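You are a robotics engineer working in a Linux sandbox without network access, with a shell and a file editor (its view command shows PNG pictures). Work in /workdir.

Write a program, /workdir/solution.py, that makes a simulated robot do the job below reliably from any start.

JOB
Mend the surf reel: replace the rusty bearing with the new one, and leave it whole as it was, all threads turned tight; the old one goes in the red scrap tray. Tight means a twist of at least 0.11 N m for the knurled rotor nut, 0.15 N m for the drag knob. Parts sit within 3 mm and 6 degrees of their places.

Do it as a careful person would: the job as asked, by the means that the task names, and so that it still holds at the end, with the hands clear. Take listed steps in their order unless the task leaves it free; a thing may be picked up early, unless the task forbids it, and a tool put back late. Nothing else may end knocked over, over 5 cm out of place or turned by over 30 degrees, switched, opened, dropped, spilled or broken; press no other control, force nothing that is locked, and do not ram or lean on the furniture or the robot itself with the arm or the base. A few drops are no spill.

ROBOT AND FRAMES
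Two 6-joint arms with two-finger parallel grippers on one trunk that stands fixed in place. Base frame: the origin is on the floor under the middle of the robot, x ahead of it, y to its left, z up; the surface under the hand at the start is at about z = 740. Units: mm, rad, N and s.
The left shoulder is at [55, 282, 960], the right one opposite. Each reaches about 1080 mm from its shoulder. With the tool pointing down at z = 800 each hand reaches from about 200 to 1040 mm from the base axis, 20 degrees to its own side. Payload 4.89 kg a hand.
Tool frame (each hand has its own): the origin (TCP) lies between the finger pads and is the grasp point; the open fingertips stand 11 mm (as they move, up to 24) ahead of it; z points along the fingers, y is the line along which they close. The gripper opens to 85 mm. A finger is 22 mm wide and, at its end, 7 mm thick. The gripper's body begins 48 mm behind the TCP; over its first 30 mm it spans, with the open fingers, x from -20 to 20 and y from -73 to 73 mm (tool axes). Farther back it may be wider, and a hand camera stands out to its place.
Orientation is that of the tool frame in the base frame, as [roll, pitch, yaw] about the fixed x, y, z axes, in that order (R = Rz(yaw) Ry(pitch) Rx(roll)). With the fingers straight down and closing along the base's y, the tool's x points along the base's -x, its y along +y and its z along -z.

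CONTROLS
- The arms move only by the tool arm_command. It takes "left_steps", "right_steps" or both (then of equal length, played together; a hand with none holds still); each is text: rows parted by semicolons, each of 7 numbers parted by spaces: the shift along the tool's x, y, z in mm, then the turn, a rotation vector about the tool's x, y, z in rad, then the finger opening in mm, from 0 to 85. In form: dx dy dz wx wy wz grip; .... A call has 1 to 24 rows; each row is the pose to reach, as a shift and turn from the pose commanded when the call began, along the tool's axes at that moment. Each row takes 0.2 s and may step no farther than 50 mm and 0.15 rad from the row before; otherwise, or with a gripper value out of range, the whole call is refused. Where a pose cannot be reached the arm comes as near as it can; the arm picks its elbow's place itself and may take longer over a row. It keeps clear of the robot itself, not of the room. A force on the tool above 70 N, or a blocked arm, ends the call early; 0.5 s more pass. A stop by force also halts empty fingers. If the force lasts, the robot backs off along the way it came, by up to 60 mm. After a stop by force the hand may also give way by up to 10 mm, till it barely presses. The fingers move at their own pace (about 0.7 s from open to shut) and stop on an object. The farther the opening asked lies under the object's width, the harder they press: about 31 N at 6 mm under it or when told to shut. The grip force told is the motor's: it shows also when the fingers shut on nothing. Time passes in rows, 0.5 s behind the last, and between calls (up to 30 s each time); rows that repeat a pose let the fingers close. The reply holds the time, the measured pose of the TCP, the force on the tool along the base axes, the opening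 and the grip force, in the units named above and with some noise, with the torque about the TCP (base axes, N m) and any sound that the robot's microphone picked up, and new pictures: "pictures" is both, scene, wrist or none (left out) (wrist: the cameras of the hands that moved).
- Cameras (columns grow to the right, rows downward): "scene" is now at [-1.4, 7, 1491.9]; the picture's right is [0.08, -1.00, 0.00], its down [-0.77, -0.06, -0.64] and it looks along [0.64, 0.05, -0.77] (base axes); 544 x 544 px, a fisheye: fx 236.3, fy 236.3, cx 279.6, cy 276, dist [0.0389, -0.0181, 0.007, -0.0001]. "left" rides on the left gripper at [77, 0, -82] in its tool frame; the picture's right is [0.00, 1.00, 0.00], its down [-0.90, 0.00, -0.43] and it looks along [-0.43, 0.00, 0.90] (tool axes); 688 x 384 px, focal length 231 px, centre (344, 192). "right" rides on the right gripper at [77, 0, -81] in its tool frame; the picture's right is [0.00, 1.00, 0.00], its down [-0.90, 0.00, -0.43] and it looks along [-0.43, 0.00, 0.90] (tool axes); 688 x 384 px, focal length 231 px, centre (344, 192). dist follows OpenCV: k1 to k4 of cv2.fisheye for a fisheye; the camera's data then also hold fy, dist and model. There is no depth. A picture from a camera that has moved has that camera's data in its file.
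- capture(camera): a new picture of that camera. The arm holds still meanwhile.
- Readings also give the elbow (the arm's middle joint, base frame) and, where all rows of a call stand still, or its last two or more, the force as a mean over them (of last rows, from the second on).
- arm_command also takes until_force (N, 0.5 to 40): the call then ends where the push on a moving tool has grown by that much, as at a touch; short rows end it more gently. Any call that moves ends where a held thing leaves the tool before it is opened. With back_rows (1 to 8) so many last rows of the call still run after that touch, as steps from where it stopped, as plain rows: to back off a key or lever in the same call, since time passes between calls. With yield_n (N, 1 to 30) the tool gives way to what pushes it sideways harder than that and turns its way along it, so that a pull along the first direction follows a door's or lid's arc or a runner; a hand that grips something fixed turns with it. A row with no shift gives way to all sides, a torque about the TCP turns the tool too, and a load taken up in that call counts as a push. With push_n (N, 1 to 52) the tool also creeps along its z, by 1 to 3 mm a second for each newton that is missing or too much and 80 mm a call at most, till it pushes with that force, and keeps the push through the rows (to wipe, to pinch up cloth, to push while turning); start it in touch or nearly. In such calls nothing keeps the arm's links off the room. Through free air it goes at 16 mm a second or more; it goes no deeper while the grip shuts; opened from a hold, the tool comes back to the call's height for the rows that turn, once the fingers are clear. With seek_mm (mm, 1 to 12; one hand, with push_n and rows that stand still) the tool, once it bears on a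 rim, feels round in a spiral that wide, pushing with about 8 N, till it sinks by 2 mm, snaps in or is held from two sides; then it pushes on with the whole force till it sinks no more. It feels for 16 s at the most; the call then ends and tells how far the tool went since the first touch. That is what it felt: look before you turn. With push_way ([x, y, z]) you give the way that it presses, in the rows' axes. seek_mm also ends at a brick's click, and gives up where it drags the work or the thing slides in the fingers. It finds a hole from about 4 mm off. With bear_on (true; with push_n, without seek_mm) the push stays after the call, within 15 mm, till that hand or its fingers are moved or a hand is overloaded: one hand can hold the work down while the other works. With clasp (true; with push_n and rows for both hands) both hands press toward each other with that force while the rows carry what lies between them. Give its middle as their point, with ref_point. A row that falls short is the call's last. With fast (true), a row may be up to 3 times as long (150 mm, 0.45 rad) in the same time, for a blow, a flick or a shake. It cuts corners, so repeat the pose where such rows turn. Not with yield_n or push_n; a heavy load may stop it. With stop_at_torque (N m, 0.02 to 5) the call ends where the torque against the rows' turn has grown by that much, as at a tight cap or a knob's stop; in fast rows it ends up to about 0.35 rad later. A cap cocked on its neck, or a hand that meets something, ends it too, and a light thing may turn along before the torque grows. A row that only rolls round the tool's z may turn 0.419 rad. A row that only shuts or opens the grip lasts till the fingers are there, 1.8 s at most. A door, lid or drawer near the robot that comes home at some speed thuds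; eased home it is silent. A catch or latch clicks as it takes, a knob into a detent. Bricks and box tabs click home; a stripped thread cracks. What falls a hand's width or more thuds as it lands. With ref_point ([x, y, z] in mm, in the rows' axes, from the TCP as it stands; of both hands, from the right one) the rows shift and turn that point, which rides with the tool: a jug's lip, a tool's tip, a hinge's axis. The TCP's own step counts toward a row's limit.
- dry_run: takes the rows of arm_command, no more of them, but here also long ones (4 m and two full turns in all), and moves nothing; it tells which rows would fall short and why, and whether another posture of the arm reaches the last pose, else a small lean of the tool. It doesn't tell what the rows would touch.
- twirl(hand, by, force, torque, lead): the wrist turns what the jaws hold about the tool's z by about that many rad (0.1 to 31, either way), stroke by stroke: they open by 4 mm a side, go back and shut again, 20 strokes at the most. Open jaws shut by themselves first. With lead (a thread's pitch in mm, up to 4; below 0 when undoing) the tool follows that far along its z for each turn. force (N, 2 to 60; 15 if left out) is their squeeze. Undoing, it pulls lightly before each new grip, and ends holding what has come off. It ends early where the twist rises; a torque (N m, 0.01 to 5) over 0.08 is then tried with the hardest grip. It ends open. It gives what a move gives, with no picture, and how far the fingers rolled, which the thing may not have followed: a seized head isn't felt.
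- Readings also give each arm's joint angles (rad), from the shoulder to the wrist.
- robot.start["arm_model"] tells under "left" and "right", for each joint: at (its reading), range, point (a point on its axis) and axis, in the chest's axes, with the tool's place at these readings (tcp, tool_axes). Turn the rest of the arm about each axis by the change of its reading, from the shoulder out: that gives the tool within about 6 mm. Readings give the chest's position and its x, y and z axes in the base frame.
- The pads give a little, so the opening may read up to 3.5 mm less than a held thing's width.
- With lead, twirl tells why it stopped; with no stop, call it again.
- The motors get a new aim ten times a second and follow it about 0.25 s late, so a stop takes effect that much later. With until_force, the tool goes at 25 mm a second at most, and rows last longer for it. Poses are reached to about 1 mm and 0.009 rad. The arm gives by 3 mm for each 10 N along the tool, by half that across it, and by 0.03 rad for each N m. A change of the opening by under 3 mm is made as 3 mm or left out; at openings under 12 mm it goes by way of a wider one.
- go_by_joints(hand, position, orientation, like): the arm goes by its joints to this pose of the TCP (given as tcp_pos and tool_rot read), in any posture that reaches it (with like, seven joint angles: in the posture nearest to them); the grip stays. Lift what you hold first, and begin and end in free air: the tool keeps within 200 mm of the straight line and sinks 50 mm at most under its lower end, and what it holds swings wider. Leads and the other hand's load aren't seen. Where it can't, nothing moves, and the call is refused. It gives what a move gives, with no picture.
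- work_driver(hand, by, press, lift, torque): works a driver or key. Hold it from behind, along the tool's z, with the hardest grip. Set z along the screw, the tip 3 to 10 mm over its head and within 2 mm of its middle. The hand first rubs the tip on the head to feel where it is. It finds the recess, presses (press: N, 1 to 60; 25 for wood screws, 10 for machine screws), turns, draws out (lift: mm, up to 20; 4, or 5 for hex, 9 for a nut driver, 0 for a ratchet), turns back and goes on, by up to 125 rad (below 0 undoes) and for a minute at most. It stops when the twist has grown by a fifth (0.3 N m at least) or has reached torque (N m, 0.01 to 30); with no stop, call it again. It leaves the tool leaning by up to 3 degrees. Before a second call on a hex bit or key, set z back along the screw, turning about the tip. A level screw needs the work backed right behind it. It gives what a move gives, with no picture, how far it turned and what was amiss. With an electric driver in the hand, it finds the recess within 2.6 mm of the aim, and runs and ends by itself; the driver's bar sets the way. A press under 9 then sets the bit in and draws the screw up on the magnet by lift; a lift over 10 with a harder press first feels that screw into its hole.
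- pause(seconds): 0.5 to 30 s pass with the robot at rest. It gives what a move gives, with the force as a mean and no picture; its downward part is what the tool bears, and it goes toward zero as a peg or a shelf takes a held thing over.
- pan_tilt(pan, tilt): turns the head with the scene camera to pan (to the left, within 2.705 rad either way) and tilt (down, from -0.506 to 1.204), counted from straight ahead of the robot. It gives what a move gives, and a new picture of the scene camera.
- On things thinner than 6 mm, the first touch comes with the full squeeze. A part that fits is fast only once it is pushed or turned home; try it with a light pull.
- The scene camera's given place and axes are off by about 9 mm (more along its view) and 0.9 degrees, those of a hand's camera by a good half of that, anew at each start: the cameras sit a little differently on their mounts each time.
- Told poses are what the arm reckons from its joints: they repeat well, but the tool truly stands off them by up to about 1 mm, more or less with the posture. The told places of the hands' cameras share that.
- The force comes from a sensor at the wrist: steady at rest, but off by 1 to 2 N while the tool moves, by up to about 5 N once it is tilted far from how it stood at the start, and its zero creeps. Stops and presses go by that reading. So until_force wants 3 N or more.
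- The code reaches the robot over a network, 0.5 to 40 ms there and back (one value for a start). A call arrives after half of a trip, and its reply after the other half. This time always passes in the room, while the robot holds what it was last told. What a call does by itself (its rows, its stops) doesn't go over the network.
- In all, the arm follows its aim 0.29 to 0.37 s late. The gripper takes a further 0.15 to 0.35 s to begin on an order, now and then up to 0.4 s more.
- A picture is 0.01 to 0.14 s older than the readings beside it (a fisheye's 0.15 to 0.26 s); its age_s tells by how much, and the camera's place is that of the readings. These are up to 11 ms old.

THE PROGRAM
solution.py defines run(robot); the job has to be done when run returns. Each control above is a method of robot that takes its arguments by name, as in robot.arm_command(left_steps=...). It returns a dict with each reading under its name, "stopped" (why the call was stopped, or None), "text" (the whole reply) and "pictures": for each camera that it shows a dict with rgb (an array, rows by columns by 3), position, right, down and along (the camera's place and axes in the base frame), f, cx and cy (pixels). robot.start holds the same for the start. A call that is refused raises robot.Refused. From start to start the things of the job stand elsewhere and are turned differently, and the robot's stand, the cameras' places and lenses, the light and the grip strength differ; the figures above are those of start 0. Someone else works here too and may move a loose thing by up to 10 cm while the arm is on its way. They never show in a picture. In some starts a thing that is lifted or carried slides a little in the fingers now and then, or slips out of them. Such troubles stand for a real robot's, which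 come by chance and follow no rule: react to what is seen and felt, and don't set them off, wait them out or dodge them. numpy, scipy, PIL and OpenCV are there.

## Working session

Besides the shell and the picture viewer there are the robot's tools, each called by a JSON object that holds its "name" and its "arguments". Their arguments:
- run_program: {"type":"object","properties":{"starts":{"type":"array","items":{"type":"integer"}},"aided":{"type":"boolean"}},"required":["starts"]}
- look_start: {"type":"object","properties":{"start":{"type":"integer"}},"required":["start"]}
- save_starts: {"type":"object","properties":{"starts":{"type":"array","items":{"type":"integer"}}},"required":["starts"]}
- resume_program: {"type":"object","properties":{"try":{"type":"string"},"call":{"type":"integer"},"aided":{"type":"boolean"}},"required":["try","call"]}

Start 0 reads:
t: 0.0
left_tcp_pos: [615.3, 265.4, 1139.7]
left_tool_rot: [-3.141, 0.0, 3.141]
left_ft_force: [0.1, 0.0, -0.4]
left_torque: [0.02, 0.02, -0.01]
left_gripper_width: 85.2
left_grasp_force: 0.1
left_joint angles: [0.037, 0.162, 0.0, 1.403, 1.566, 1.571, 0.037]
left_elbow: [128.1, 411.0, 1379.1]
right_tcp_pos: [516.5, -218.6, 1176.0]
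right_tool_rot: [3.14, 0.0, 3.141]
right_ft_force: [-0.1, 0.1, -0.1]
right_torque: [-0.02, -0.02, 0.0]
right_gripper_width: 85.2
right_grasp_force: 0.1
right_joint angles: [0.143, -0.024, 0.0, 1.51, 1.487, 1.569, 0.143]
right_elbow: [49.1, -414.9, 1384.9]
chest position: [0.0, 0.2, 960.0]
chest axes: [[1.0, 0.0, 0.0], [0.0, 1.0, 0.0], [0.0, 0.0, 1.0]]
head pan, tilt: [0.082, 0.878]
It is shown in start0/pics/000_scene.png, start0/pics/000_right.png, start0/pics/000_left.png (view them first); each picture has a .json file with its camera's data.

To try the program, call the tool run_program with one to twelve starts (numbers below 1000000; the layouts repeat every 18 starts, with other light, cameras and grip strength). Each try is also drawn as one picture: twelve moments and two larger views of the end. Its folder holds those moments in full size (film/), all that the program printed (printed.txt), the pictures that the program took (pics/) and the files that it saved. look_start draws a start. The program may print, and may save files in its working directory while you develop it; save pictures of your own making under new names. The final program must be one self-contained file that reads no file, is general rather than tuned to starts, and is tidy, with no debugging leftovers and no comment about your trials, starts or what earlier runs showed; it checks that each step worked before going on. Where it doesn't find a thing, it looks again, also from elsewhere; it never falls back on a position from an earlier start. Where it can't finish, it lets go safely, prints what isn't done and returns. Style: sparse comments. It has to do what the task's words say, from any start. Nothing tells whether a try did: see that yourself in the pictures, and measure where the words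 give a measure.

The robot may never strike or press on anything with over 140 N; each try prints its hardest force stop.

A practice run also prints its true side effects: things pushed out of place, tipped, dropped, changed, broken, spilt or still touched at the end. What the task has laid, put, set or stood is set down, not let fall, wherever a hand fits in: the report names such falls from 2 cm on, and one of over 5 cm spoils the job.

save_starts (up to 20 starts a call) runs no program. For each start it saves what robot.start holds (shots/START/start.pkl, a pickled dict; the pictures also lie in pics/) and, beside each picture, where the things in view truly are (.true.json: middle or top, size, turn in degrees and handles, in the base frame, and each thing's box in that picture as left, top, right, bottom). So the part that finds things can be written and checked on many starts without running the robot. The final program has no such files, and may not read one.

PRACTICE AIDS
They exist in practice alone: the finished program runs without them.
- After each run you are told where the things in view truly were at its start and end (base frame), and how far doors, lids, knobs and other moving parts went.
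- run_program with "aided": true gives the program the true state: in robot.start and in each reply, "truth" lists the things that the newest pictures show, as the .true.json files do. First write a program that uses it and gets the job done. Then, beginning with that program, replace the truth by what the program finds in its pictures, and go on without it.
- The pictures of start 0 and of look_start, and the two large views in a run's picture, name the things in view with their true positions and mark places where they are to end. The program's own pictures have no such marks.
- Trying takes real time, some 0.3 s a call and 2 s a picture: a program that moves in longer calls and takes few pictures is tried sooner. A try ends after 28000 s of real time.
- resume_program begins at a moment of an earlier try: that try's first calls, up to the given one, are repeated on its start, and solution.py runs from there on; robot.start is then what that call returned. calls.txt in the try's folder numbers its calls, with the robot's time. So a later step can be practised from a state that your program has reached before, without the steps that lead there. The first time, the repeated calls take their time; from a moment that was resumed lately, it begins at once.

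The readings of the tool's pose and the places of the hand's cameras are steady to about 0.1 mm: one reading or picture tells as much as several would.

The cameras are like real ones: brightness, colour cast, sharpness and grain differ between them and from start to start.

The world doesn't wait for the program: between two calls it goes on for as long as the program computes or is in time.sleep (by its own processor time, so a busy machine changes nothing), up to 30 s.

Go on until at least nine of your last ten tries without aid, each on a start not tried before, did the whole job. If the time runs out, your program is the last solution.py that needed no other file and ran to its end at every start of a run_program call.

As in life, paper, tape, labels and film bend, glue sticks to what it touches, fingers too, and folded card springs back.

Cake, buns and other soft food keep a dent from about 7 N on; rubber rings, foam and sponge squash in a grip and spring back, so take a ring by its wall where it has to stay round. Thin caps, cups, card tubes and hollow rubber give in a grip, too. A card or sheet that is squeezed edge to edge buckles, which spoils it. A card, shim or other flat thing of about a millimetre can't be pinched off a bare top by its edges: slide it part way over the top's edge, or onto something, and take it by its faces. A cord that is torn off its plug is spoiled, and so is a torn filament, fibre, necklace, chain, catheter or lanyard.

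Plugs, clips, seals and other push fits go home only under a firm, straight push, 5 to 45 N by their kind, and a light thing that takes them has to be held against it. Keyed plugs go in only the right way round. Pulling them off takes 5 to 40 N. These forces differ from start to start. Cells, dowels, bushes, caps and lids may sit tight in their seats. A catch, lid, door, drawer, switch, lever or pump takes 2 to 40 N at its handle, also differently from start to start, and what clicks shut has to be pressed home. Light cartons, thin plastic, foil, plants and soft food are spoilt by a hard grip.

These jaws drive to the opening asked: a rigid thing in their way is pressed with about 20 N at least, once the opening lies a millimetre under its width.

```bash
cd /workdir; ls -laR . | head -50; cat start0/pics/*.json; nproc; free -g; python3 -V
```

```text
.:
total 16
drwxr-xr-x  4 agent agent 4096 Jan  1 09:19 .
drwxr-xr-x 22 root  root  4096 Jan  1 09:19 ..
drwxr-xr-x  2 agent agent 4096 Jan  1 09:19 pics
drwxr-xr-x  3 agent agent 4096 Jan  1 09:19 start0

./pics:
total 8
drwxr-xr-x 2 agent agent 4096 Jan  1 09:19 .
drwxr-xr-x 4 agent agent 4096 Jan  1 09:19 ..

./start0:
total 12
drwxr-xr-x 3 agent agent 4096 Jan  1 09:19 .
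drwxr-xr-x 4 agent agent 4096 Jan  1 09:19 ..
drwxr-xr-x 2 agent agent 4096 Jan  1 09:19 pics

./start0/pics:
total 960
drwxr-xr-x 2 agent agent   4096 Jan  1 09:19 .
drwxr-xr-x 3 agent agent   4096 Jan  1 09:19 ..
-rw-r--r-- 1 agent agent    192 Jan  1  1970 000_left.json
-rw-r--r-- 1 agent agent 296186 Jan  1  1970 000_left.png
-rw-r--r-- 1 agent agent    194 Jan  1  1970 000_right.json
-rw-r--r-- 1 agent agent 308644 Jan  1  1970 000_right.png
-rw-r--r-- 1 agent agent    269 Jan  1  1970 000_scene.json
-rw-r--r-- 1 agent agent 349911 Jan  1  1970 000_scene.png
{"position": [538.6, 265.2, 1221.1], "right": [-0.0005, 1.0, -0.001], "down": [0.902, 0.0009, 0.4318], "along": [0.4318, -0.0007, -0.902], "f": 231.1, "cx": 344.0, "cy": 192.0, "age_s": 0.019}{"position": [440.3, -218.3, 1257.4], "right": [-0.0001, 1.0, 0.0006], "down": [0.9022, -0.0002, 0.4313], "along": [0.4313, 0.0006, -0.9022], "f": 231.1, "cx": 344.0, "cy": 192.0, "age_s": 0.02}{"position": [-1.4, 7.0, 1491.9], "right": [0.0827, -0.9966, 0.0], "down": [-0.7665, -0.0636, -0.6391], "along": [0.6369, 0.0528, -0.7692], "f": 236.3, "cx": 279.6, "cy": 276.0, "fy": 236.3, "dist": [0.0389, -0.0181, 0.007, -0.0001], "model": "fisheye", "age_s": 0.198}2
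               total        used        free      shared  buff/cache   available
Mem:               3           0           3           0           0           3
Swap:              0           0           0
Python 3.13.15
```

View /workdir/start0/pics/000_scene.png

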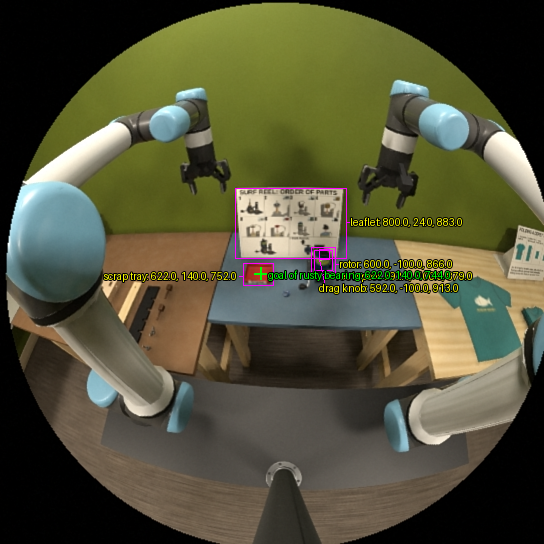

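View /workdir/start0/pics/000_right.png

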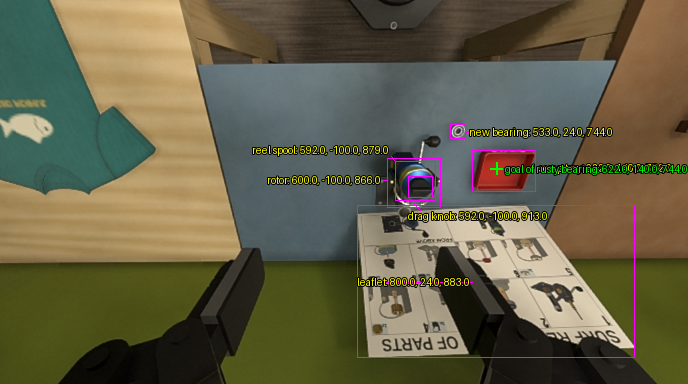

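View /workdir/start0/pics/000_left.png

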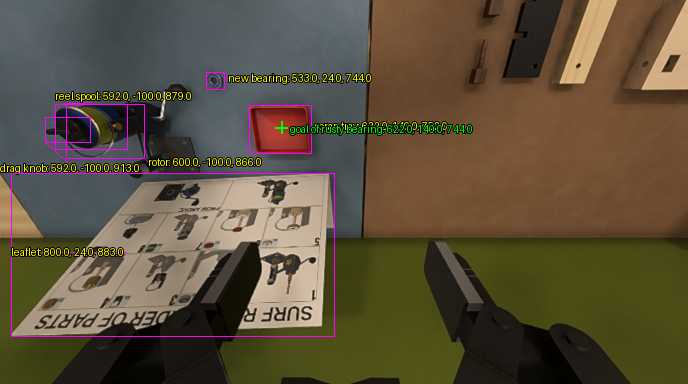

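{"name": "save_starts", "arguments": {"starts": [0,1,2,3,4,5,6,7,8,9,10,11,12,13,14,15,16,17]}}

```text
shots/0: start.pkl, pics/000_scene.true.json, pics/000_right.true.json, pics/000_left.true.json
shots/1: start.pkl, pics/000_scene.true.json, pics/000_right.true.json, pics/000_left.true.json
shots/2: start.pkl, pics/000_scene.true.json, pics/000_right.true.json, pics/000_left.true.json
shots/3: start.pkl, pics/000_scene.true.json, pics/000_right.true.json, pics/000_left.true.json
shots/4: start.pkl, pics/000_scene.true.json, pics/000_right.true.json, pics/000_left.true.json
shots/5: start.pkl, pics/000_scene.true.json, pics/000_right.true.json, pics/000_left.true.json
shots/6: start.pkl, pics/000_scene.true.json, pics/000_right.true.json, pics/000_left.true.json
shots/7: start.pkl, pics/000_scene.true.json, pics/000_right.true.json, pics/000_left.true.json
shots/8: start.pkl, pics/000_scene.true.json, pics/000_right.true.json, pics/000_left.true.json
shots/9: start.pkl, pics/000_scene.true.json, pics/000_right.true.json, pics/000_left.true.json
shots/10: start.pkl, pics/000_scene.true.json, pics/000_right.true.json, pics/000_left.true.json
shots/11: start.pkl, pics/000_scene.true.json, pics/000_right.true.json, pics/000_left.true.json
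shots/12: start.pkl, pics/000_scene.true.json, pics/000_right.true.json, pics/000_left.true.json
shots/13: start.pkl, pics/000_scene.true.json, pics/000_right.true.json, pics/000_left.true.json
shots/14: start.pkl, pics/000_scene.true.json, pics/000_right.true.json, pics/000_left.true.json
shots/15: start.pkl, pics/000_scene.true.json, pics/000_right.true.json, pics/000_left.true.json
shots/16: start.pkl, pics/000_scene.true.json, pics/000_right.true.json, pics/000_left.true.json
shots/17: start.pkl, pics/000_scene.true.json, pics/000_right.true.json, pics/000_left.true.json
```

{"name": "look_start", "arguments": {"start": 1}}

```text
t: 0.0
left_tcp_pos: [510.7, 229.9, 1167.8]
left_tool_rot: [-3.14, 0.0, -3.141]
left_ft_force: [0.0, 0.0, -0.1]
left_torque: [0.0, 0.01, 0.0]
left_gripper_width: 85.2
left_grasp_force: 0.0
left_joint angles: [0.12, -0.049, 0.0, 1.555, 1.506, 1.569, 0.119]
left_elbow: [37.9, 416.2, 1383.8]
right_tcp_pos: [550.4, -300.6, 1108.2]
right_tool_rot: [3.14, 0.0, -3.14]
right_ft_force: [0.1, 0.0, 0.1]
right_torque: [0.01, 0.01, 0.01]
right_gripper_width: 85.2
right_grasp_force: 0.1
right_joint angles: [-0.031, -0.01, 0.0, 1.669, 1.66, 1.571, -0.033]
right_elbow: [56.0, -412.9, 1384.8]
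chest position: [0.0, -0.1, 960.1]
chest axes: [[1.0, 0.0004, 0.0], [-0.0004, 1.0, 0.0], [0.0, 0.0, 1.0]]
head pan, tilt: [-0.367, 0.74]
pictures: runs/002_start1/pics/000_scene.png, runs/002_start1/pics/000_right.png, runs/002_start1/pics/000_left.png
```

```bash
cd /workdir; cat shots/0/pics/000_scene.true.json; echo; cat shots/0/pics/000_right.true.json; echo; python3 -c "
import pickle,json
s=pickle.load(open('shots/0/start.pkl','rb'))
for k,v in s.items():
    if k=='pictures':
        for c,p in v.items(): print(c,{a:(b if a!='rgb' else b.shape) for a,b in p.items()})
    else: print(k,v)
"; pip list 2>/dev/null
```

```text
{"time_s": 0.0, "things": [{"name": "new bearing", "centre": [533.0, 24.0, 744.0], "size": [28.0, 28.0, 9.0], "yaw": 53.0, "tilt": 0, "foot_top_z": [740.0, 749.0]}, {"name": "rotor", "centre": [600.0, -100.0, 866.0], "size": [78.0, 69.0, 74.0], "yaw": -90.0, "tilt": 0, "foot_top_z": [829.0, 903.0], "box": [311, 247, 335, 274]}, {"name": "reel spool", "centre": [592.0, -100.0, 879.0], "size": [57.0, 57.0, 44.0], "yaw": -90.0, "tilt": 0, "foot_top_z": [857.0, 901.0], "box": [314, 250, 332, 270]}, {"name": "drag knob", "centre": [592.0, -100.0, 913.0], "size": [32.0, 32.0, 25.0], "yaw": -90.0, "tilt": 0, "foot_top_z": [901.0, 926.0], "box": [319, 249, 329, 259]}, {"name": "red scrap tray", "top": [622.0, 140.0, 744.0], "size": [104.0, 84.0], "yaw": -90.0}, {"name": "scrap tray", "centre": [622.0, 140.0, 752.0], "size": [110.0, 90.0, 24.0], "yaw": -90.0, "tilt": 0, "foot_top_z": [740.0, 764.0], "box": [243, 263, 273, 285]}, {"name": "leaflet", "centre": [800.0, 24.0, 883.0], "size": [420.0, 145.0, 287.0], "yaw": -87.0, "tilt": 0, "foot_top_z": [740.0, 1027.0], "box": [235, 188, 346, 258]}]}
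{"time_s": 0.0, "things": [{"name": "new bearing", "centre": [533.0, 24.0, 744.0], "size": [28.0, 28.0, 9.0], "yaw": 53.0, "tilt": 0, "foot_top_z": [740.0, 749.0], "box": [450, 124, 465, 138]}, {"name": "rotor", "centre": [600.0, -100.0, 866.0], "size": [78.0, 69.0, 74.0], "yaw": -90.0, "tilt": 0, "foot_top_z": [829.0, 903.0], "box": [387, 158, 440, 207]}, {"name": "reel spool", "centre": [592.0, -100.0, 879.0], "size": [57.0, 57.0, 44.0], "yaw": -90.0, "tilt": 0, "foot_top_z": [857.0, 901.0], "box": [395, 161, 435, 200]}, {"name": "drag knob", "centre": [592.0, -100.0, 913.0], "size": [32.0, 32.0, 25.0], "yaw": -90.0, "tilt": 0, "foot_top_z": [901.0, 926.0], "box": [408, 176, 432, 197]}, {"name": "red scrap tray", "top": [622.0, 140.0, 744.0], "size": [104.0, 84.0], "yaw": -90.0}, {"name": "scrap tray", "centre": [622.0, 140.0, 752.0], "size": [110.0, 90.0, 24.0], "yaw": -90.0, "tilt": 0, "foot_top_z": [740.0, 764.0], "box": [472, 150, 535, 191]}, {"name": "leaflet", "centre": [800.0, 24.0, 883.0], "size": [420.0, 145.0, 287.0], "yaw": -87.0, "tilt": 0, "foot_top_z": [740.0, 1027.0], "box": [357, 205, 634, 357]}]}
stopped None
text t: 0.0
left_tcp_pos: [615.3, 265.4, 1139.7]
left_tool_rot: [-3.141, 0.0, 3.141]
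left_ft_force: [0.1, 0.0, -0.4]
left_torque: [0.02, 0.02, -0.01]
left_gripper_width: 85.2
left_grasp_force: 0.1
left_joint angles: [0.037, 0.162, 0.0, 1.403, 1.566, 1.571, 0.037]
left_elbow: [128.1, 411.0, 1379.1]
right_tcp_pos: [516.5, -218.6, 1176.0]
right_tool_rot: [3.14, 0.0, 3.141]
right_ft_force: [-0.1, 0.1, -0.1]
right_torque: [-0.02, -0.02, 0.0]
right_gripper_width: 85.2
right_grasp_force: 0.1
right_joint angles: [0.143, -0.024, 0.0, 1.51, 1.487, 1.569, 0.143]
right_elbow: [49.1, -414.9, 1384.9]
chest position: [0.0, 0.2, 960.0]
chest axes: [[1.0, 0.0, 0.0], [0.0, 1.0, 0.0], [0.0, 0.0, 1.0]]
head pan, tilt: [0.082, 0.878]
t 0.0
left_tcp_pos [615.3, 265.4, 1139.7]
left_tool_rot [-3.141, 0.0, 3.141]
left_ft_force [0.1, 0.0, -0.4]
left_torque [0.02, 0.02, -0.01]
left_gripper_width 85.2
left_grasp_force 0.1
left_joint angles [0.037, 0.162, 0.0, 1.403, 1.566, 1.571, 0.037]
left_elbow [128.1, 411.0, 1379.1]
right_tcp_pos [516.5, -218.6, 1176.0]
right_tool_rot [3.14, 0.0, 3.141]
right_ft_force [-0.1, 0.1, -0.1]
right_torque [-0.02, -0.02, 0.0]
right_gripper_width 85.2
right_grasp_force 0.1
right_joint angles [0.143, -0.024, 0.0, 1.51, 1.487, 1.569, 0.143]
right_elbow [49.1, -414.9, 1384.9]
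chest position [0.0, 0.2, 960.0]
chest axes [[1.0, 0.0, 0.0], [0.0, 1.0, 0.0], [0.0, 0.0, 1.0]]
head pan, tilt [0.082, 0.878]
scene {'position': array([-1.4000e+00,  7.0000e+00,  1.4919e+03]), 'right': array([ 0.0827, -0.9966,  0.    ]), 'down': array([-0.7665, -0.0636, -0.6391]), 'along': array([ 0.6369,  0.0528, -0.7692]), 'f': 236.3, 'cx': 279.6, 'cy': 276.0, 'fy': 236.3, 'dist': array([ 0.0389, -0.0181,  0.007 , -0.0001]), 'model': 'fisheye', 'age_s': 0.198, 'rgb': (544, 544, 3)}
right {'position': array([ 440.3, -218.3, 1257.4]), 'right': array([-1.e-04,  1.e+00,  6.e-04]), 'down': array([ 9.022e-01, -2.000e-04,  4.313e-01]), 'along': array([ 4.313e-01,  6.000e-04, -9.022e-01]), 'f': 231.1, 'cx': 344.0, 'cy': 192.0, 'age_s': 0.02, 'rgb': (384, 688, 3)}
left {'position': array([ 538.6,  265.2, 1221.1]), 'right': array([-5.e-04,  1.e+00, -1.e-03]), 'down': array([9.020e-01, 9.000e-04, 4.318e-01]), 'along': array([ 4.318e-01, -7.000e-04, -9.020e-01]), 'f': 231.1, 'cx': 344.0, 'cy': 192.0, 'age_s': 0.019, 'rgb': (384, 688, 3)}
arm_model {'left': {'at': [0.03648, 0.16197, 0.00017, 1.40324, 1.56539, 1.57045, 0.03718], 'range': [[-2.96706, 2.96706], [-1.65806, 1.95477], [0.0, 0.0], [0.03491, 2.86234], [-1.15192, 4.76475], [-2.96706, 2.96706], [-3.05433, 3.05433]], 'point': [[60.0, 420.0, 0.0], [55.0, 282.1, 0.0], [55.0, 282.1, 0.0], [128.2, 410.5, 419.4], [520.0, 396.2, 421.7], [515.3, 269.3, 421.7], [615.3, 265.6, 321.7]], 'axis': [[0.0, 0.0, -1.0], [0.0365, 0.9993, 0.0], [0.0, 0.0, 0.0], [0.0365, 0.9993, 0.0], [-0.0365, -0.9993, 0.0], [0.9993, -0.0365, 0.0002], [-0.0002, 0.0004, 1.0]], 'slides': [False, False, False, False, False, False, False], 'tcp': [615.3, 265.5, 179.6], 'tool_axes': [[-1.0, -0.0007, -0.0002], [-0.0007, 1.0, -0.0004], [0.0002, -0.0004, -1.0]]}, 'right':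 {'at': [0.14294, -0.02374, 0.0, 1.51023, 1.4865, 1.56957, 0.14277], 'range': [[-2.96706, 2.96706], [-1.65806, 1.95477], [0.0, 0.0], [0.03491, 2.86234], [-1.15192, 4.76475], [-2.96706, 2.96706], [-3.05433, 3.05433]], 'point': [[60.0, -420.0, 0.0], [40.3, -283.4, 0.0], [40.3, -283.4, 0.0], [49.0, -414.5, 424.9], [435.6, -358.8, 457.9], [417.5, -233.1, 457.9], [516.5, -218.8, 357.9]], 'axis': [[0.0, 0.0, 1.0], [-0.1425, 0.9898, 0.0], [0.0, 0.0, 0.0], [-0.1425, 0.9898, 0.0], [0.1425, -0.9898, 0.0], [-0.9898, -0.1425, 0.0], [-0.0002, 0.0012, -1.0]], 'slides': [False, False, False, False, False, False, False], 'tcp': [516.5, -218.6, 215.8], 'tool_axes': [[-1.0, -0.0002, 0.0002], [-0.0002, 1.0, 0.0012], [-0.0002, 0.0012, -1.0]]}}
```

View /workdir/runs/002_start1/pics/000_scene.png

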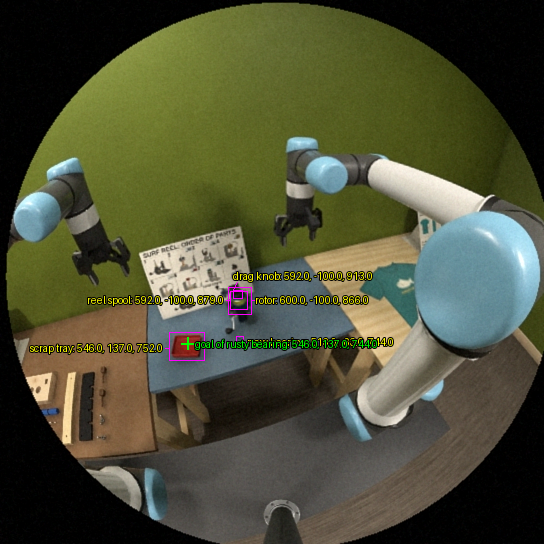

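```bash
cd /workdir; python3 -c "
import json,pickle
for i in range(18):
    d={}
    for c in ['scene','right','left']:
        for t in json.load(open(f'shots/{i}/pics/000_{c}.true.json'))['things']:
            d[t['name']]=t
    s=pickle.load(open(f'shots/{i}/start.pkl','rb'))
    print(i,s['left_tcp_pos'],s['right_tcp_pos'],s['head pan, tilt'], s['chest position'])
    for n,t in d.items(): print('   ',n,t.get('centre',t.get('top')),t['size'],t['yaw'])
"
python3 -c "
from PIL import Image
W=Image.new('RGB',(688*3,384*6))
for i in range(18):
    W.paste(Image.open(f'/workdir/shots/{i}/pics/000_right.png'),((i%3)*688,(i//3)*384))
W.save('/tmp/a.png')
"
```

```text
0 [615.3, 265.4, 1139.7] [516.5, -218.6, 1176.0] [0.082, 0.878] [0.0, 0.2, 960.0]
    new bearing [533.0, 24.0, 744.0] [28.0, 28.0, 9.0] 53.0
    rotor [600.0, -100.0, 866.0] [78.0, 69.0, 74.0] -90.0
    reel spool [592.0, -100.0, 879.0] [57.0, 57.0, 44.0] -90.0
    drag knob [592.0, -100.0, 913.0] [32.0, 32.0, 25.0] -90.0
    red scrap tray [622.0, 140.0, 744.0] [104.0, 84.0] -90.0
    scrap tray [622.0, 140.0, 752.0] [110.0, 90.0, 24.0] -90.0
    leaflet [800.0, 24.0, 883.0] [420.0, 145.0, 287.0] -87.0
1 [510.7, 229.9, 1167.8] [550.4, -300.6, 1108.2] [-0.367, 0.74] [0.0, -0.1, 960.1]
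    new bearing [516.0, -63.0, 744.0] [28.0, 28.0, 9.0] -121.0
    rotor [600.0, -100.0, 866.0] [78.0, 69.0, 74.0] -90.0
    reel spool [592.0, -100.0, 879.0] [57.0, 57.0, 44.0] -90.0
    drag knob [592.0, -100.0, 913.0] [32.0, 32.0, 25.0] -90.0
    red scrap tray [546.0, 137.0, 744.0] [104.0, 84.0] 74.0
    scrap tray [546.0, 137.0, 752.0] [110.0, 90.0, 24.0] 74.0
2 [464.1, 98.6, 1208.5] [503.9, -244.3, 1189.6] [0.04, 0.855] [-0.2, -0.0, 960.0]
    new bearing [554.0, 133.0, 744.0] [28.0, 28.0, 9.0] 131.0
    rotor [600.0, -150.0, 866.0] [78.0, 69.0, 74.0] -90.0
    reel spool [592.0, -150.0, 879.0] [57.0, 57.0, 44.0] -90.0
    drag knob [592.0, -150.0, 913.0] [32.0, 32.0, 25.0] -90.0
    red scrap tray [625.0, -20.0, 744.0] [104.0, 84.0] 20.0
3 [549.5, 289.9, 1102.8] [494.9, -263.4, 1202.7] [0.086, 0.778] [0.2, -0.1, 959.9]
    new bearing [698.0, 196.0, 744.0] [28.0, 28.0, 9.0] -127.0
    rotor [700.0, -100.0, 866.0] [78.0, 69.0, 74.0] -90.0
    reel spool [692.0, -100.0, 879.0] [57.0, 57.0, 44.0] -90.0
    drag knob [692.0, -100.0, 913.0] [32.0, 32.0, 25.0] -90.0
    red scrap tray [687.0, 86.0, 744.0] [104.0, 84.0] 150.0
    locking peg [605.0, 508.0, 750.0] [69.0, 20.0, 20.0] 0.0
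    scrap tray [687.0, 86.0, 752.0] [110.0, 90.0, 24.0] 150.0
    wing nut [420.0, 508.0, 750.0] [42.0, 15.0, 21.0] 0.0
4 [468.2, 76.0, 1152.8] [484.5, -445.9, 1139.7] [-0.298, 0.819] [-0.2, -0.1, 960.0]
    new bearing [648.0, -294.0, 744.0] [28.0, 28.0, 9.0] -57.0
    rotor [650.0, -200.0, 866.0] [78.0, 69.0, 74.0] -90.0
    reel spool [642.0, -200.0, 879.0] [57.0, 57.0, 44.0] -90.0
    drag knob [642.0, -200.0, 913.0] [32.0, 32.0, 25.0] -90.0
    red scrap tray [670.0, -44.0, 744.0] [104.0, 84.0] -31.0
5 [543.6, 137.2, 1150.6] [484.0, -282.8, 1163.2] [0.086, 0.927] [0.1, -0.0, 960.0]
    new bearing [503.0, 33.0, 744.0] [28.0, 28.0, 9.0] -65.0
    rotor [650.0, -100.0, 866.0] [78.0, 69.0, 74.0] -90.0
    reel spool [642.0, -100.0, 879.0] [57.0, 57.0, 44.0] -90.0
    drag knob [642.0, -100.0, 913.0] [32.0, 32.0, 25.0] -90.0
    red scrap tray [688.0, 44.0, 744.0] [104.0, 84.0] 120.0
    scrap tray [688.0, 44.0, 752.0] [110.0, 90.0, 24.0] 120.0
6 [450.0, 150.0, 1207.2] [518.3, -213.4, 1147.3] [-0.066, 0.908] [0.2, -0.0, 960.1]
    new bearing [478.0, -41.0, 744.0] [28.0, 28.0, 9.0] -110.0
    rotor [600.0, -100.0, 866.0] [78.0, 69.0, 74.0] -90.0
    reel spool [592.0, -100.0, 879.0] [57.0, 57.0, 44.0] -90.0
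    drag knob [592.0, -100.0, 913.0] [32.0, 32.0, 25.0] -90.0
    red scrap tray [487.0, 102.0, 744.0] [104.0, 84.0] -60.0
7 [527.4, 189.1, 1194.2] [576.4, -302.3, 1112.3] [-0.023, 0.86] [-0.1, 0.1, 959.9]
    new bearing [519.0, 97.0, 744.0] [28.0, 28.0, 9.0] 99.0
    rotor [600.0, -100.0, 866.0] [78.0, 69.0, 74.0] -90.0
    reel spool [592.0, -100.0, 879.0] [57.0, 57.0, 44.0] -90.0
    drag knob [592.0, -100.0, 913.0] [32.0, 32.0, 25.0] -90.0
    red scrap tray [640.0, 41.0, 744.0] [104.0, 84.0] 93.0
8 [512.4, 328.5, 1184.2] [519.7, -209.5, 1182.2] [0.286, 0.935] [-0.0, -0.0, 959.8]
    new bearing [514.0, 61.0, 744.0] [28.0, 28.0, 9.0] -104.0
    rotor [600.0, 0.0, 866.0] [78.0, 69.0, 74.0] -90.0
    reel spool [592.0, 0.0, 879.0] [57.0, 57.0, 44.0] -90.0
    drag knob [592.0, 0.0, 913.0] [32.0, 32.0, 25.0] -90.0
    red scrap tray [611.0, 202.0, 744.0] [104.0, 84.0] 175.0
9 [527.0, 191.6, 1126.3] [520.2, -209.3, 1113.5] [-0.201, 0.934] [0.1, -0.0, 960.0]
    new bearing [538.0, 54.0, 744.0] [28.0, 28.0, 9.0] 146.0
    rotor [600.0, -50.0, 866.0] [78.0, 69.0, 74.0] -90.0
    reel spool [592.0, -50.0, 879.0] [57.0, 57.0, 44.0] -90.0
    drag knob [592.0, -50.0, 913.0] [32.0, 32.0, 25.0] -90.0
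    red scrap tray [622.0, 190.0, 744.0] [104.0, 84.0] -90.0
    scrap tray [622.0, 190.0, 752.0] [110.0, 90.0, 24.0] -90.0
    leaflet [821.0, 29.0, 883.0] [420.0, 145.0, 287.0] -89.0
10 [554.5, 214.1, 1131.7] [526.2, -332.7, 1140.7] [-0.002, 0.92] [-0.0, 0.0, 960.0]
    new bearing [495.0, -51.0, 744.0] [28.0, 28.0, 9.0] 170.0
    rotor [600.0, -100.0, 866.0] [78.0, 69.0, 74.0] -90.0
    reel spool [592.0, -100.0, 879.0] [57.0, 57.0, 44.0] -90.0
    drag knob [592.0, -100.0, 913.0] [32.0, 32.0, 25.0] -90.0
    red scrap tray [594.0, 75.0, 744.0] [104.0, 84.0] -146.0
    scrap tray [594.0, 75.0, 752.0] [110.0, 90.0, 24.0] -146.0
11 [384.1, 53.5, 1202.3] [577.2, -381.1, 1154.8] [-0.195, 0.759] [0.2, -0.1, 960.1]
    new bearing [734.0, -36.0, 744.0] [28.0, 28.0, 9.0] 158.0
    rotor [700.0, -200.0, 866.0] [78.0, 69.0, 74.0] -90.0
    reel spool [692.0, -200.0, 879.0] [57.0, 57.0, 44.0] -90.0
    drag knob [692.0, -200.0, 913.0] [32.0, 32.0, 25.0] -90.0
    red scrap tray [616.0, -44.0, 744.0] [104.0, 84.0] 61.0
12 [570.1, 243.0, 1164.5] [516.7, -217.8, 1201.0] [0.255, 0.976] [0.1, -0.2, 960.0]
    new bearing [537.0, 9.0, 744.0] [28.0, 28.0, 9.0] -140.0
    rotor [600.0, -100.0, 866.0] [78.0, 69.0, 74.0] -90.0
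    reel spool [592.0, -100.0, 879.0] [57.0, 57.0, 44.0] -90.0
    drag knob [592.0, -100.0, 913.0] [32.0, 32.0, 25.0] -90.0
    red scrap tray [492.0, 162.0, 744.0] [104.0, 84.0] -153.0
    scrap tray [492.0, 162.0, 752.0] [110.0, 90.0, 24.0] -153.0
13 [532.5, 173.1, 1139.1] [517.9, -214.9, 1207.2] [-0.497, 0.803] [0.1, 0.2, 960.1]
    new bearing [518.0, 27.0, 744.0] [28.0, 28.0, 9.0] -7.0
    rotor [600.0, -100.0, 866.0] [78.0, 69.0, 74.0] -90.0
    reel spool [592.0, -100.0, 879.0] [57.0, 57.0, 44.0] -90.0
    drag knob [592.0, -100.0, 913.0] [32.0, 32.0, 25.0] -90.0
    red scrap tray [610.0, 100.0, 744.0] [104.0, 84.0] 93.0
    scrap tray [610.0, 100.0, 752.0] [110.0, 90.0, 24.0] 93.0
    leaflet [811.0, 1.0, 883.0] [420.0, 145.0, 287.0] -91.0
14 [470.9, 61.5, 1146.1] [518.8, -356.0, 1125.1] [-0.208, 0.817] [0.1, 0.2, 960.0]
    new bearing [693.0, -109.0, 744.0] [28.0, 28.0, 9.0] 87.0
    rotor [650.0, -200.0, 866.0] [78.0, 69.0, 74.0] -90.0
    reel spool [642.0, -200.0, 879.0] [57.0, 57.0, 44.0] -90.0
    drag knob [642.0, -200.0, 913.0] [32.0, 32.0, 25.0] -90.0
    red scrap tray [650.0, -7.0, 744.0] [104.0, 84.0] -36.0
    scrap tray [650.0, -7.0, 752.0] [110.0, 90.0, 24.0] -36.0
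15 [530.6, 181.1, 1120.1] [524.7, -198.4, 1114.0] [-0.087, 0.873] [0.0, 0.0, 959.9]
    new bearing [654.0, -140.0, 744.0] [28.0, 28.0, 9.0] 147.0
    rotor [650.0, -50.0, 866.0] [78.0, 69.0, 74.0] -90.0
    reel spool [642.0, -50.0, 879.0] [57.0, 57.0, 44.0] -90.0
    drag knob [642.0, -50.0, 913.0] [32.0, 32.0, 25.0] -90.0
    red scrap tray [584.0, 196.0, 744.0] [104.0, 84.0] -49.0
    scrap tray [584.0, 196.0, 752.0] [110.0, 90.0, 24.0] -49.0
16 [524.7, 198.2, 1128.0] [516.9, -216.8, 1205.0] [-0.117, 0.902] [-0.1, 0.2, 960.1]
    new bearing [502.0, -62.0, 744.0] [28.0, 28.0, 9.0] -158.0
    rotor [600.0, -100.0, 866.0] [78.0, 69.0, 74.0] -90.0
    reel spool [592.0, -100.0, 879.0] [57.0, 57.0, 44.0] -90.0
    drag knob [592.0, -100.0, 913.0] [32.0, 32.0, 25.0] -90.0
    red scrap tray [509.0, 128.0, 744.0] [104.0, 84.0] 76.0
    scrap tray [509.0, 128.0, 752.0] [110.0, 90.0, 24.0] 76.0
    leaflet [809.0, 30.0, 883.0] [420.0, 145.0, 287.0] -90.0
17 [550.8, 245.8, 1110.8] [513.6, -224.1, 1136.4] [0.457, 0.515] [0.1, 0.1, 960.0]
    new bearing [516.0, 41.0, 744.0] [28.0, 28.0, 9.0] -46.0
    rotor [600.0, -100.0, 866.0] [78.0, 69.0, 74.0] -90.0
    reel spool [592.0, -100.0, 879.0] [57.0, 57.0, 44.0] -90.0
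    drag knob [592.0, -100.0, 913.0] [32.0, 32.0, 25.0] -90.0
    red scrap tray [619.0, 73.0, 744.0] [104.0, 84.0] 12.0
    leaflet [812.0, 76.0, 883.0] [420.0, 145.0, 287.0] -91.0
    scrap tray [619.0, 73.0, 752.0] [110.0, 90.0, 24.0] 12.0
    locking peg [505.0, 508.0, 750.0] [69.0, 20.0, 20.0] 0.0
```

View /tmp/a.png

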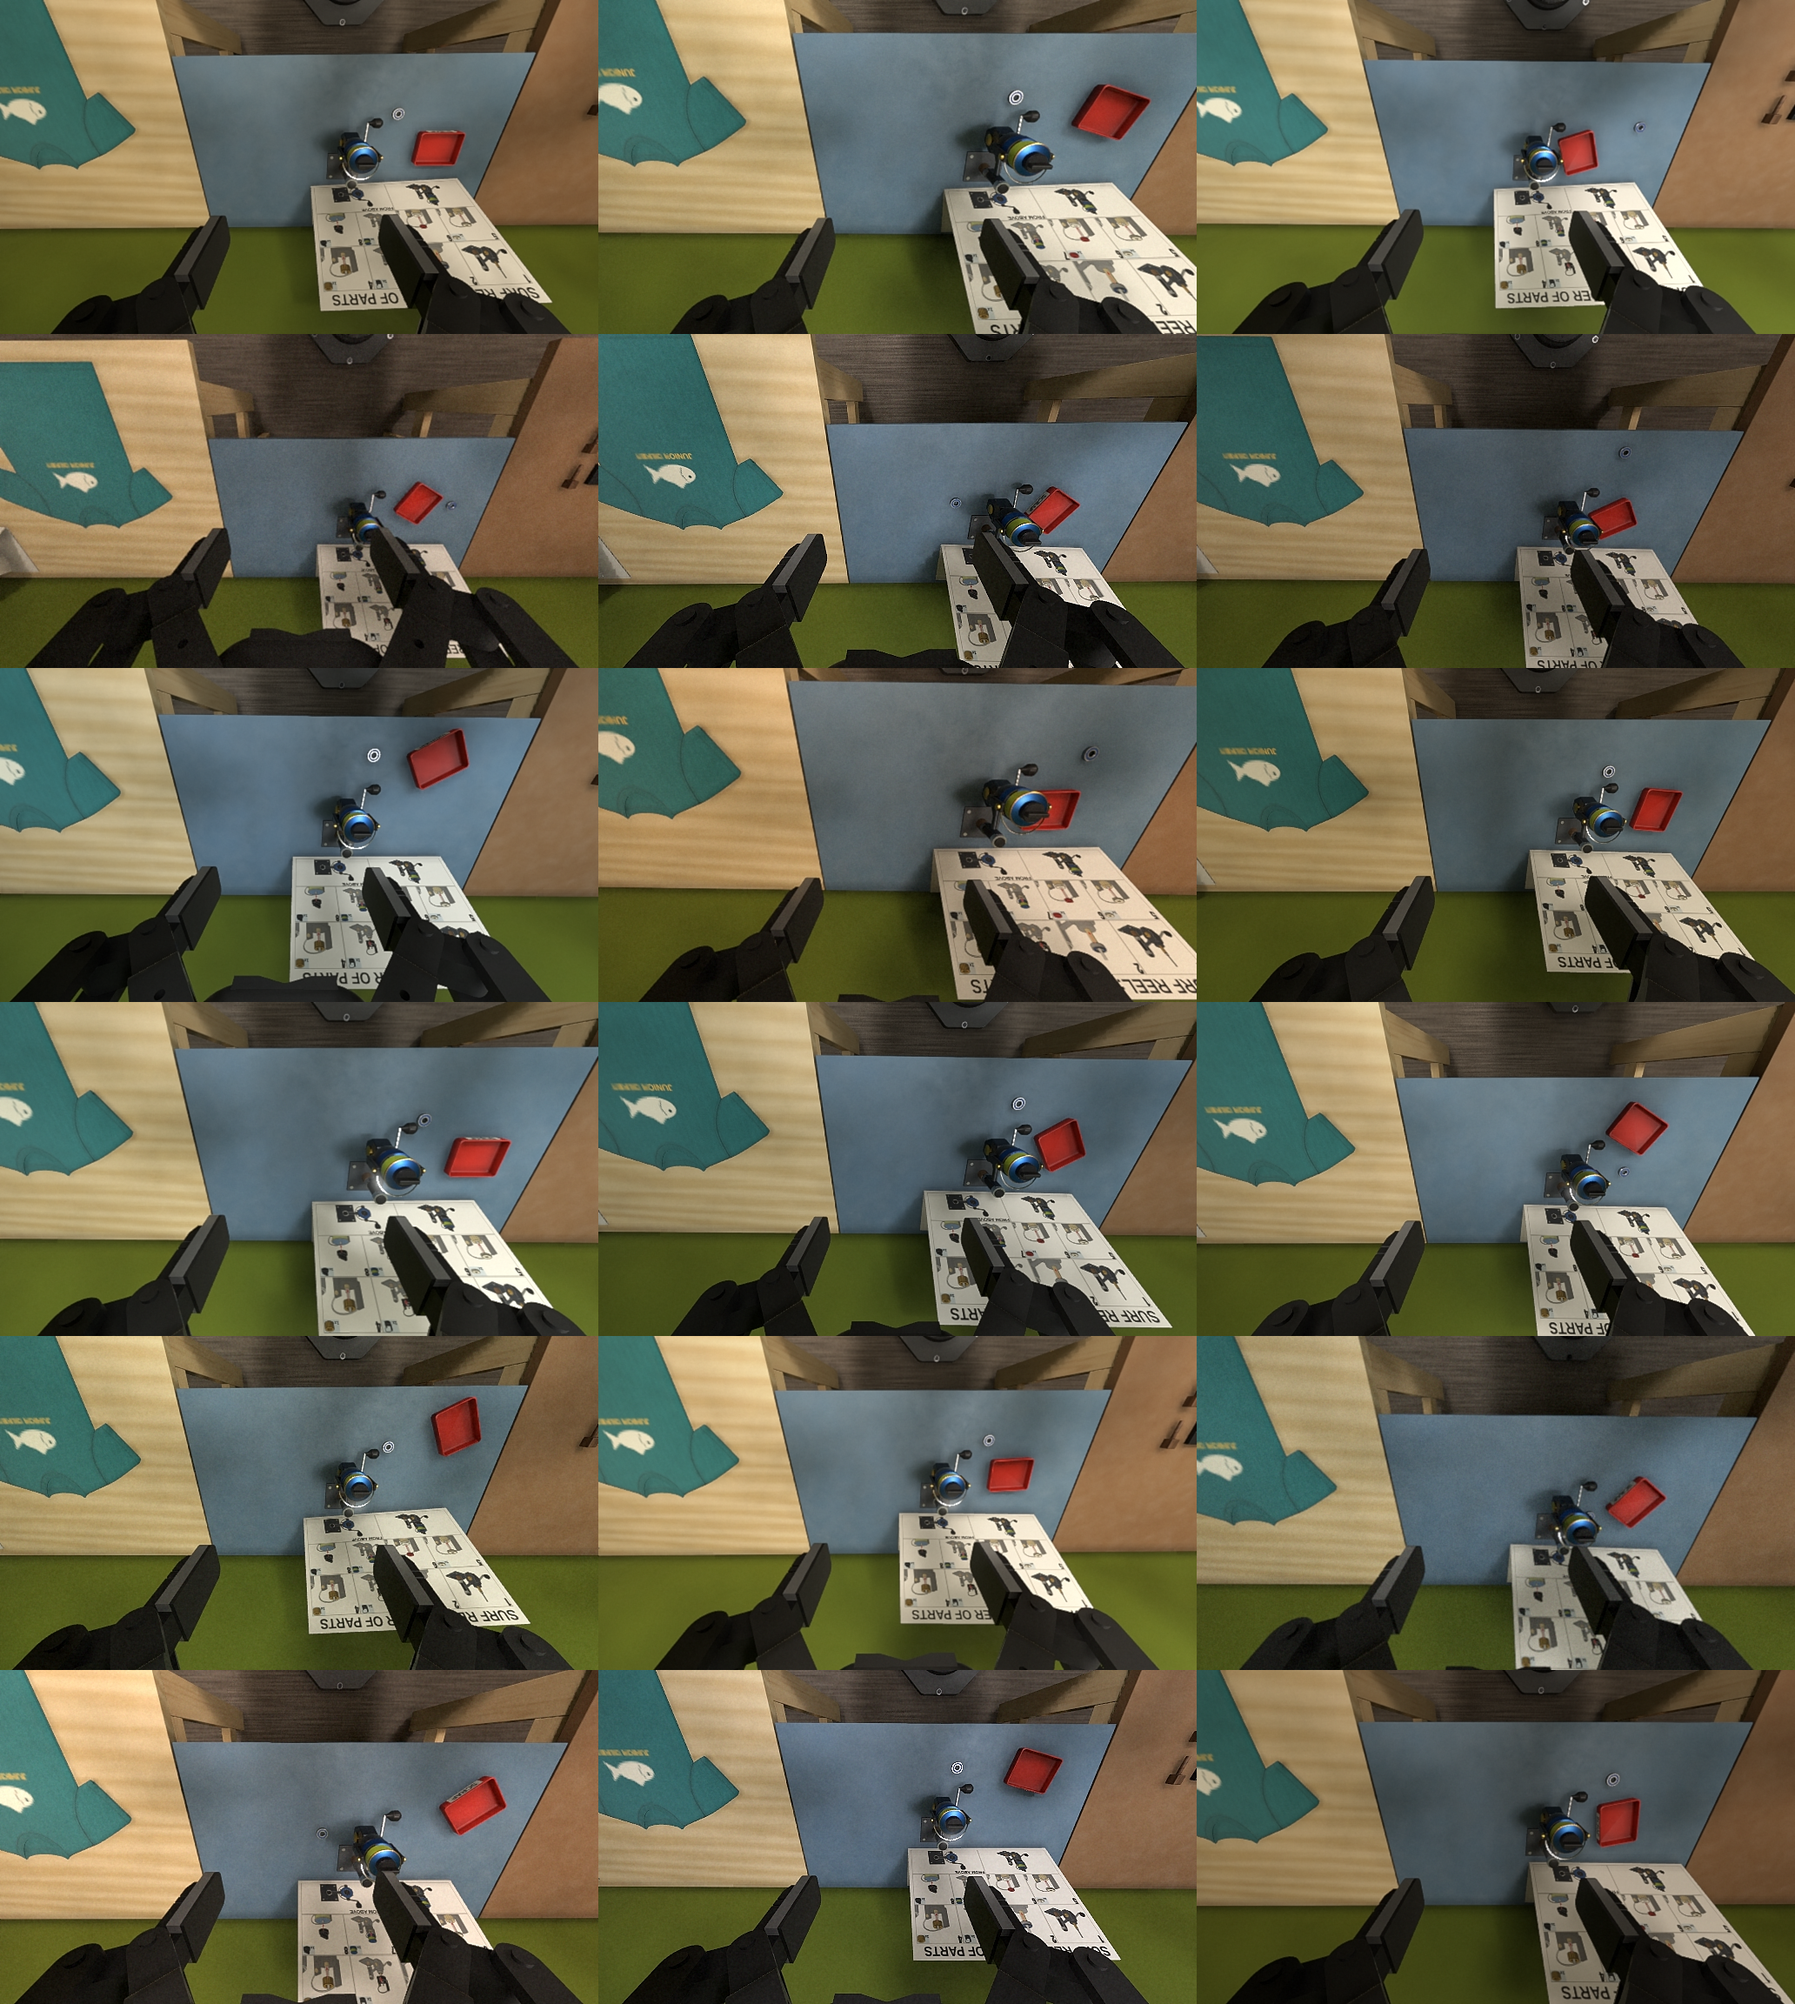

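```bash
mkdir -p /workdir/dev; cd /workdir; cat > dev/base.py <<'EOF'
import numpy as np
import cv2
from scipy.spatial.transform import Rotation as Rot

DOWN = np.diag([-1.0, 1.0, -1.0])


def rz(a):
    return Rot.from_euler('z', a).as_matrix()


def ry(a):
    return Rot.from_euler('y', a).as_matrix()


class Arm:
    def __init__(self, robot, hand):
        self.robot, self.hand = robot, hand
        self.read(robot.start)
        self.p, self.R = self.pos.copy(), self.rot.copy()
        self.grip = min(85.0, self.width)

    def read(self, r):
        h = self.hand
        self.r = r
        self.pos = np.array(r[h + '_tcp_pos'], float)
        self.rot = Rot.from_euler('xyz', r[h + '_tool_rot']).as_matrix()
        self.force = np.array(r[h + '_ft_force'], float)
        self.torque = np.array(r[h + '_torque'], float)
        self.width = r[h + '_gripper_width']
        return r

    def sync(self):
        self.p, self.R = self.pos.copy(), self.rot.copy()

    def rows(self, poses, **kw):
        out = []
        for p, R, g in poses:
            d = self.R.T @ (p - self.p)
            w = Rot.from_matrix(self.R.T @ R).as_rotvec()
            out.append('%.3f %.3f %.3f %.5f %.5f %.5f %.2f' % (*d, *w, g))
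        r = self.read(self.robot.arm_command(**{self.hand + '_steps': '; '.join(out)}, **kw))
        self.p, self.R, self.grip = np.array(poses[-1][0], float), poses[-1][1], poses[-1][2]
        if r['stopped'] or kw.get('push_n') or kw.get('yield_n'):
            self.sync()
        return r

    def go(self, p=None, R=None, grip=None, step=40.0, turn=0.14, hold=0, **kw):
        p = self.p.copy() if p is None else np.array(p, float)
        R = self.R if R is None else R
        grip = self.grip if grip is None else grip
        w = Rot.from_matrix(self.R.T @ R).as_rotvec()
        n = int(max(1, np.ceil(np.linalg.norm(p - self.p) / step), np.ceil(np.linalg.norm(w) / turn)))
        poses = [(self.p + (p - self.p) * i / n, self.R @ Rot.from_rotvec(w * i / n).as_matrix(), grip) for i in range(1, n + 1)]
        poses += [poses[-1]] * hold
        for i in range(0, len(poses), 20):
            r = self.rows(poses[i:i + 20], **kw)
            if r['stopped']:
                break
        return r

    def snap(self):
        return self.read(self.robot.capture(camera=self.hand))['pictures'][self.hand]
EOF
cat dev/base.py > solution.py; cat >> solution.py <<'EOF'

def run(robot):
    L, Rr = Arm(robot, 'left'), Arm(robot, 'right')
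    Rr.go([500, -350, 1176])
    R = ry(-np.radians(45)) @ DOWN
    L.go([600, 150, 1100], R)
    for p in ([735,180,980],[735,70,980],[700,70,880],[700,180,880],[690,130,830],[690,130,1000],[740,-20,1060],[740,-120,1070]):
        r = L.go(p, hold=1); print(r['stopped'], L.pos)
        L.snap()
    L.go([600, 250, 1150], DOWN)
    c = np.array([592,-100,0.])
    Rr.go(c + [0,0,1100], DOWN)
    Rr.snap()
    Rr.go(c + [0,0,1000], DOWN, hold=1); Rr.snap()
    Rr.go(c + [60,0,1000], DOWN, hold=1); Rr.snap()
    Rr.go(c + [0,0,960], DOWN, hold=1); r=Rr.snap(); print(Rr.r['text'])
    Rr.go(c + [-60,0,1000], DOWN, hold=1)
    Rr.go(c + [-100,0,900], ry(-np.radians(45)) @ DOWN, hold=1); Rr.snap()
    Rr.go(c + [-100,0,1000], DOWN, hold=1)
    Rr.go(c + [0,-110,1000], rz(np.pi/2) @ DOWN, hold=1); Rr.snap()
    Rr.go(c + [0,-80,900], rz(np.pi/2) @ ry(-np.radians(45)) @ DOWN, hold=1); Rr.snap()
    Rr.go(c + [0,-80,850], rz(np.pi/2) @ ry(-np.radians(45)) @ DOWN, hold=1); Rr.snap()
    print(Rr.r['text'])
EOF
```

```text
(no output)
```

{"name": "run_program", "arguments": {"starts": [0], "aided": true}}

```text
start 0: the program crashed; ended at 5 s after 4 calls; force stops 0; side effects: none; picture: runs/003_start0/film.png
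truly, at the start (base frame, mm): new bearing middle [533.0, 24.0, 744.0], turned 53.0 degrees; rotor middle [600.0, -100.0, 866.0], turned -90.0 degrees; reel spool middle [592.0, -100.0, 879.0], turned -90.0 degrees; drag knob middle [592.0, -100.0, 913.0], turned -90.0 degrees; red scrap tray top [622.0, 140.0, 744.0], turned -90.0 degrees; scrap tray middle [622.0, 140.0, 752.0], turned -90.0 degrees; leaflet middle [800.0, 24.0, 883.0], turned -87.0 degrees
truly, at the end (base frame, mm): new bearing middle [533.0, 24.0, 744.0], turned 53.0 degrees; rotor middle [600.0, -100.0, 866.0], turned -90.0 degrees; reel spool middle [592.0, -100.0, 879.0], turned -90.0 degrees; drag knob middle [592.0, -100.0, 913.0], turned -90.0 degrees; red scrap tray top [622.0, 140.0, 744.0], turned -90.0 degrees; leaflet middle [800.0, 24.0, 883.0], turned -87.0 degrees; scrap tray middle [622.0, 140.0, 752.0], turned -90.0 degrees
None [735.7 180.5 980. ]
Traceback (most recent call last):
  File "solution.py", line 72, in run
    L.snap()
    ~~~~~~^^
  File "solution.py", line 63, in snap
    return self.read(self.robot.capture(camera=self.hand))['pictures'][self.hand]
           ~~~~~~~~~^^^^^^^^^^^^^^^^^^^^^^^^^^^^^^^^^^^^^^
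  File "solution.py", line 26, in read
    self.pos = np.array(r[h + '_tcp_pos'], float)
                        ~^^^^^^^^^^^^^^^^
KeyError: 'left_tcp_pos'
```

```bash
cd /workdir; ls -R runs/003_start0; cat runs/003_start0/calls.txt; sed -i "s/return self.read(self.robot.capture(camera=self.hand))\['pictures'\]\[self.hand\]/r = self.robot.capture(camera=self.hand); print({k:v for k,v in r.items() if k!='pictures'}); return r['pictures'][self.hand]/" solution.py dev/base.py
```

```text
runs/003_start0:
calls.txt
film
film.png
pics
printed.txt
solution.py

runs/003_start0/film:
00_0s.png
01_0s.png
02_0s.png
03_5s.png
04_5s.png
05_5s.png
06_5s.png
07_5s.png
08_5s.png
09_5s.png
10_5s.png
11_5s.png

runs/003_start0/pics:
000_left.json
000_left.png
000_right.json
000_right.png
000_scene.json
000_scene.png
005_left.json
005_left.png
1 1.5 s arm_command
2 3.3 s arm_command
3 5.2 s arm_command
4 5.2 s capture
```

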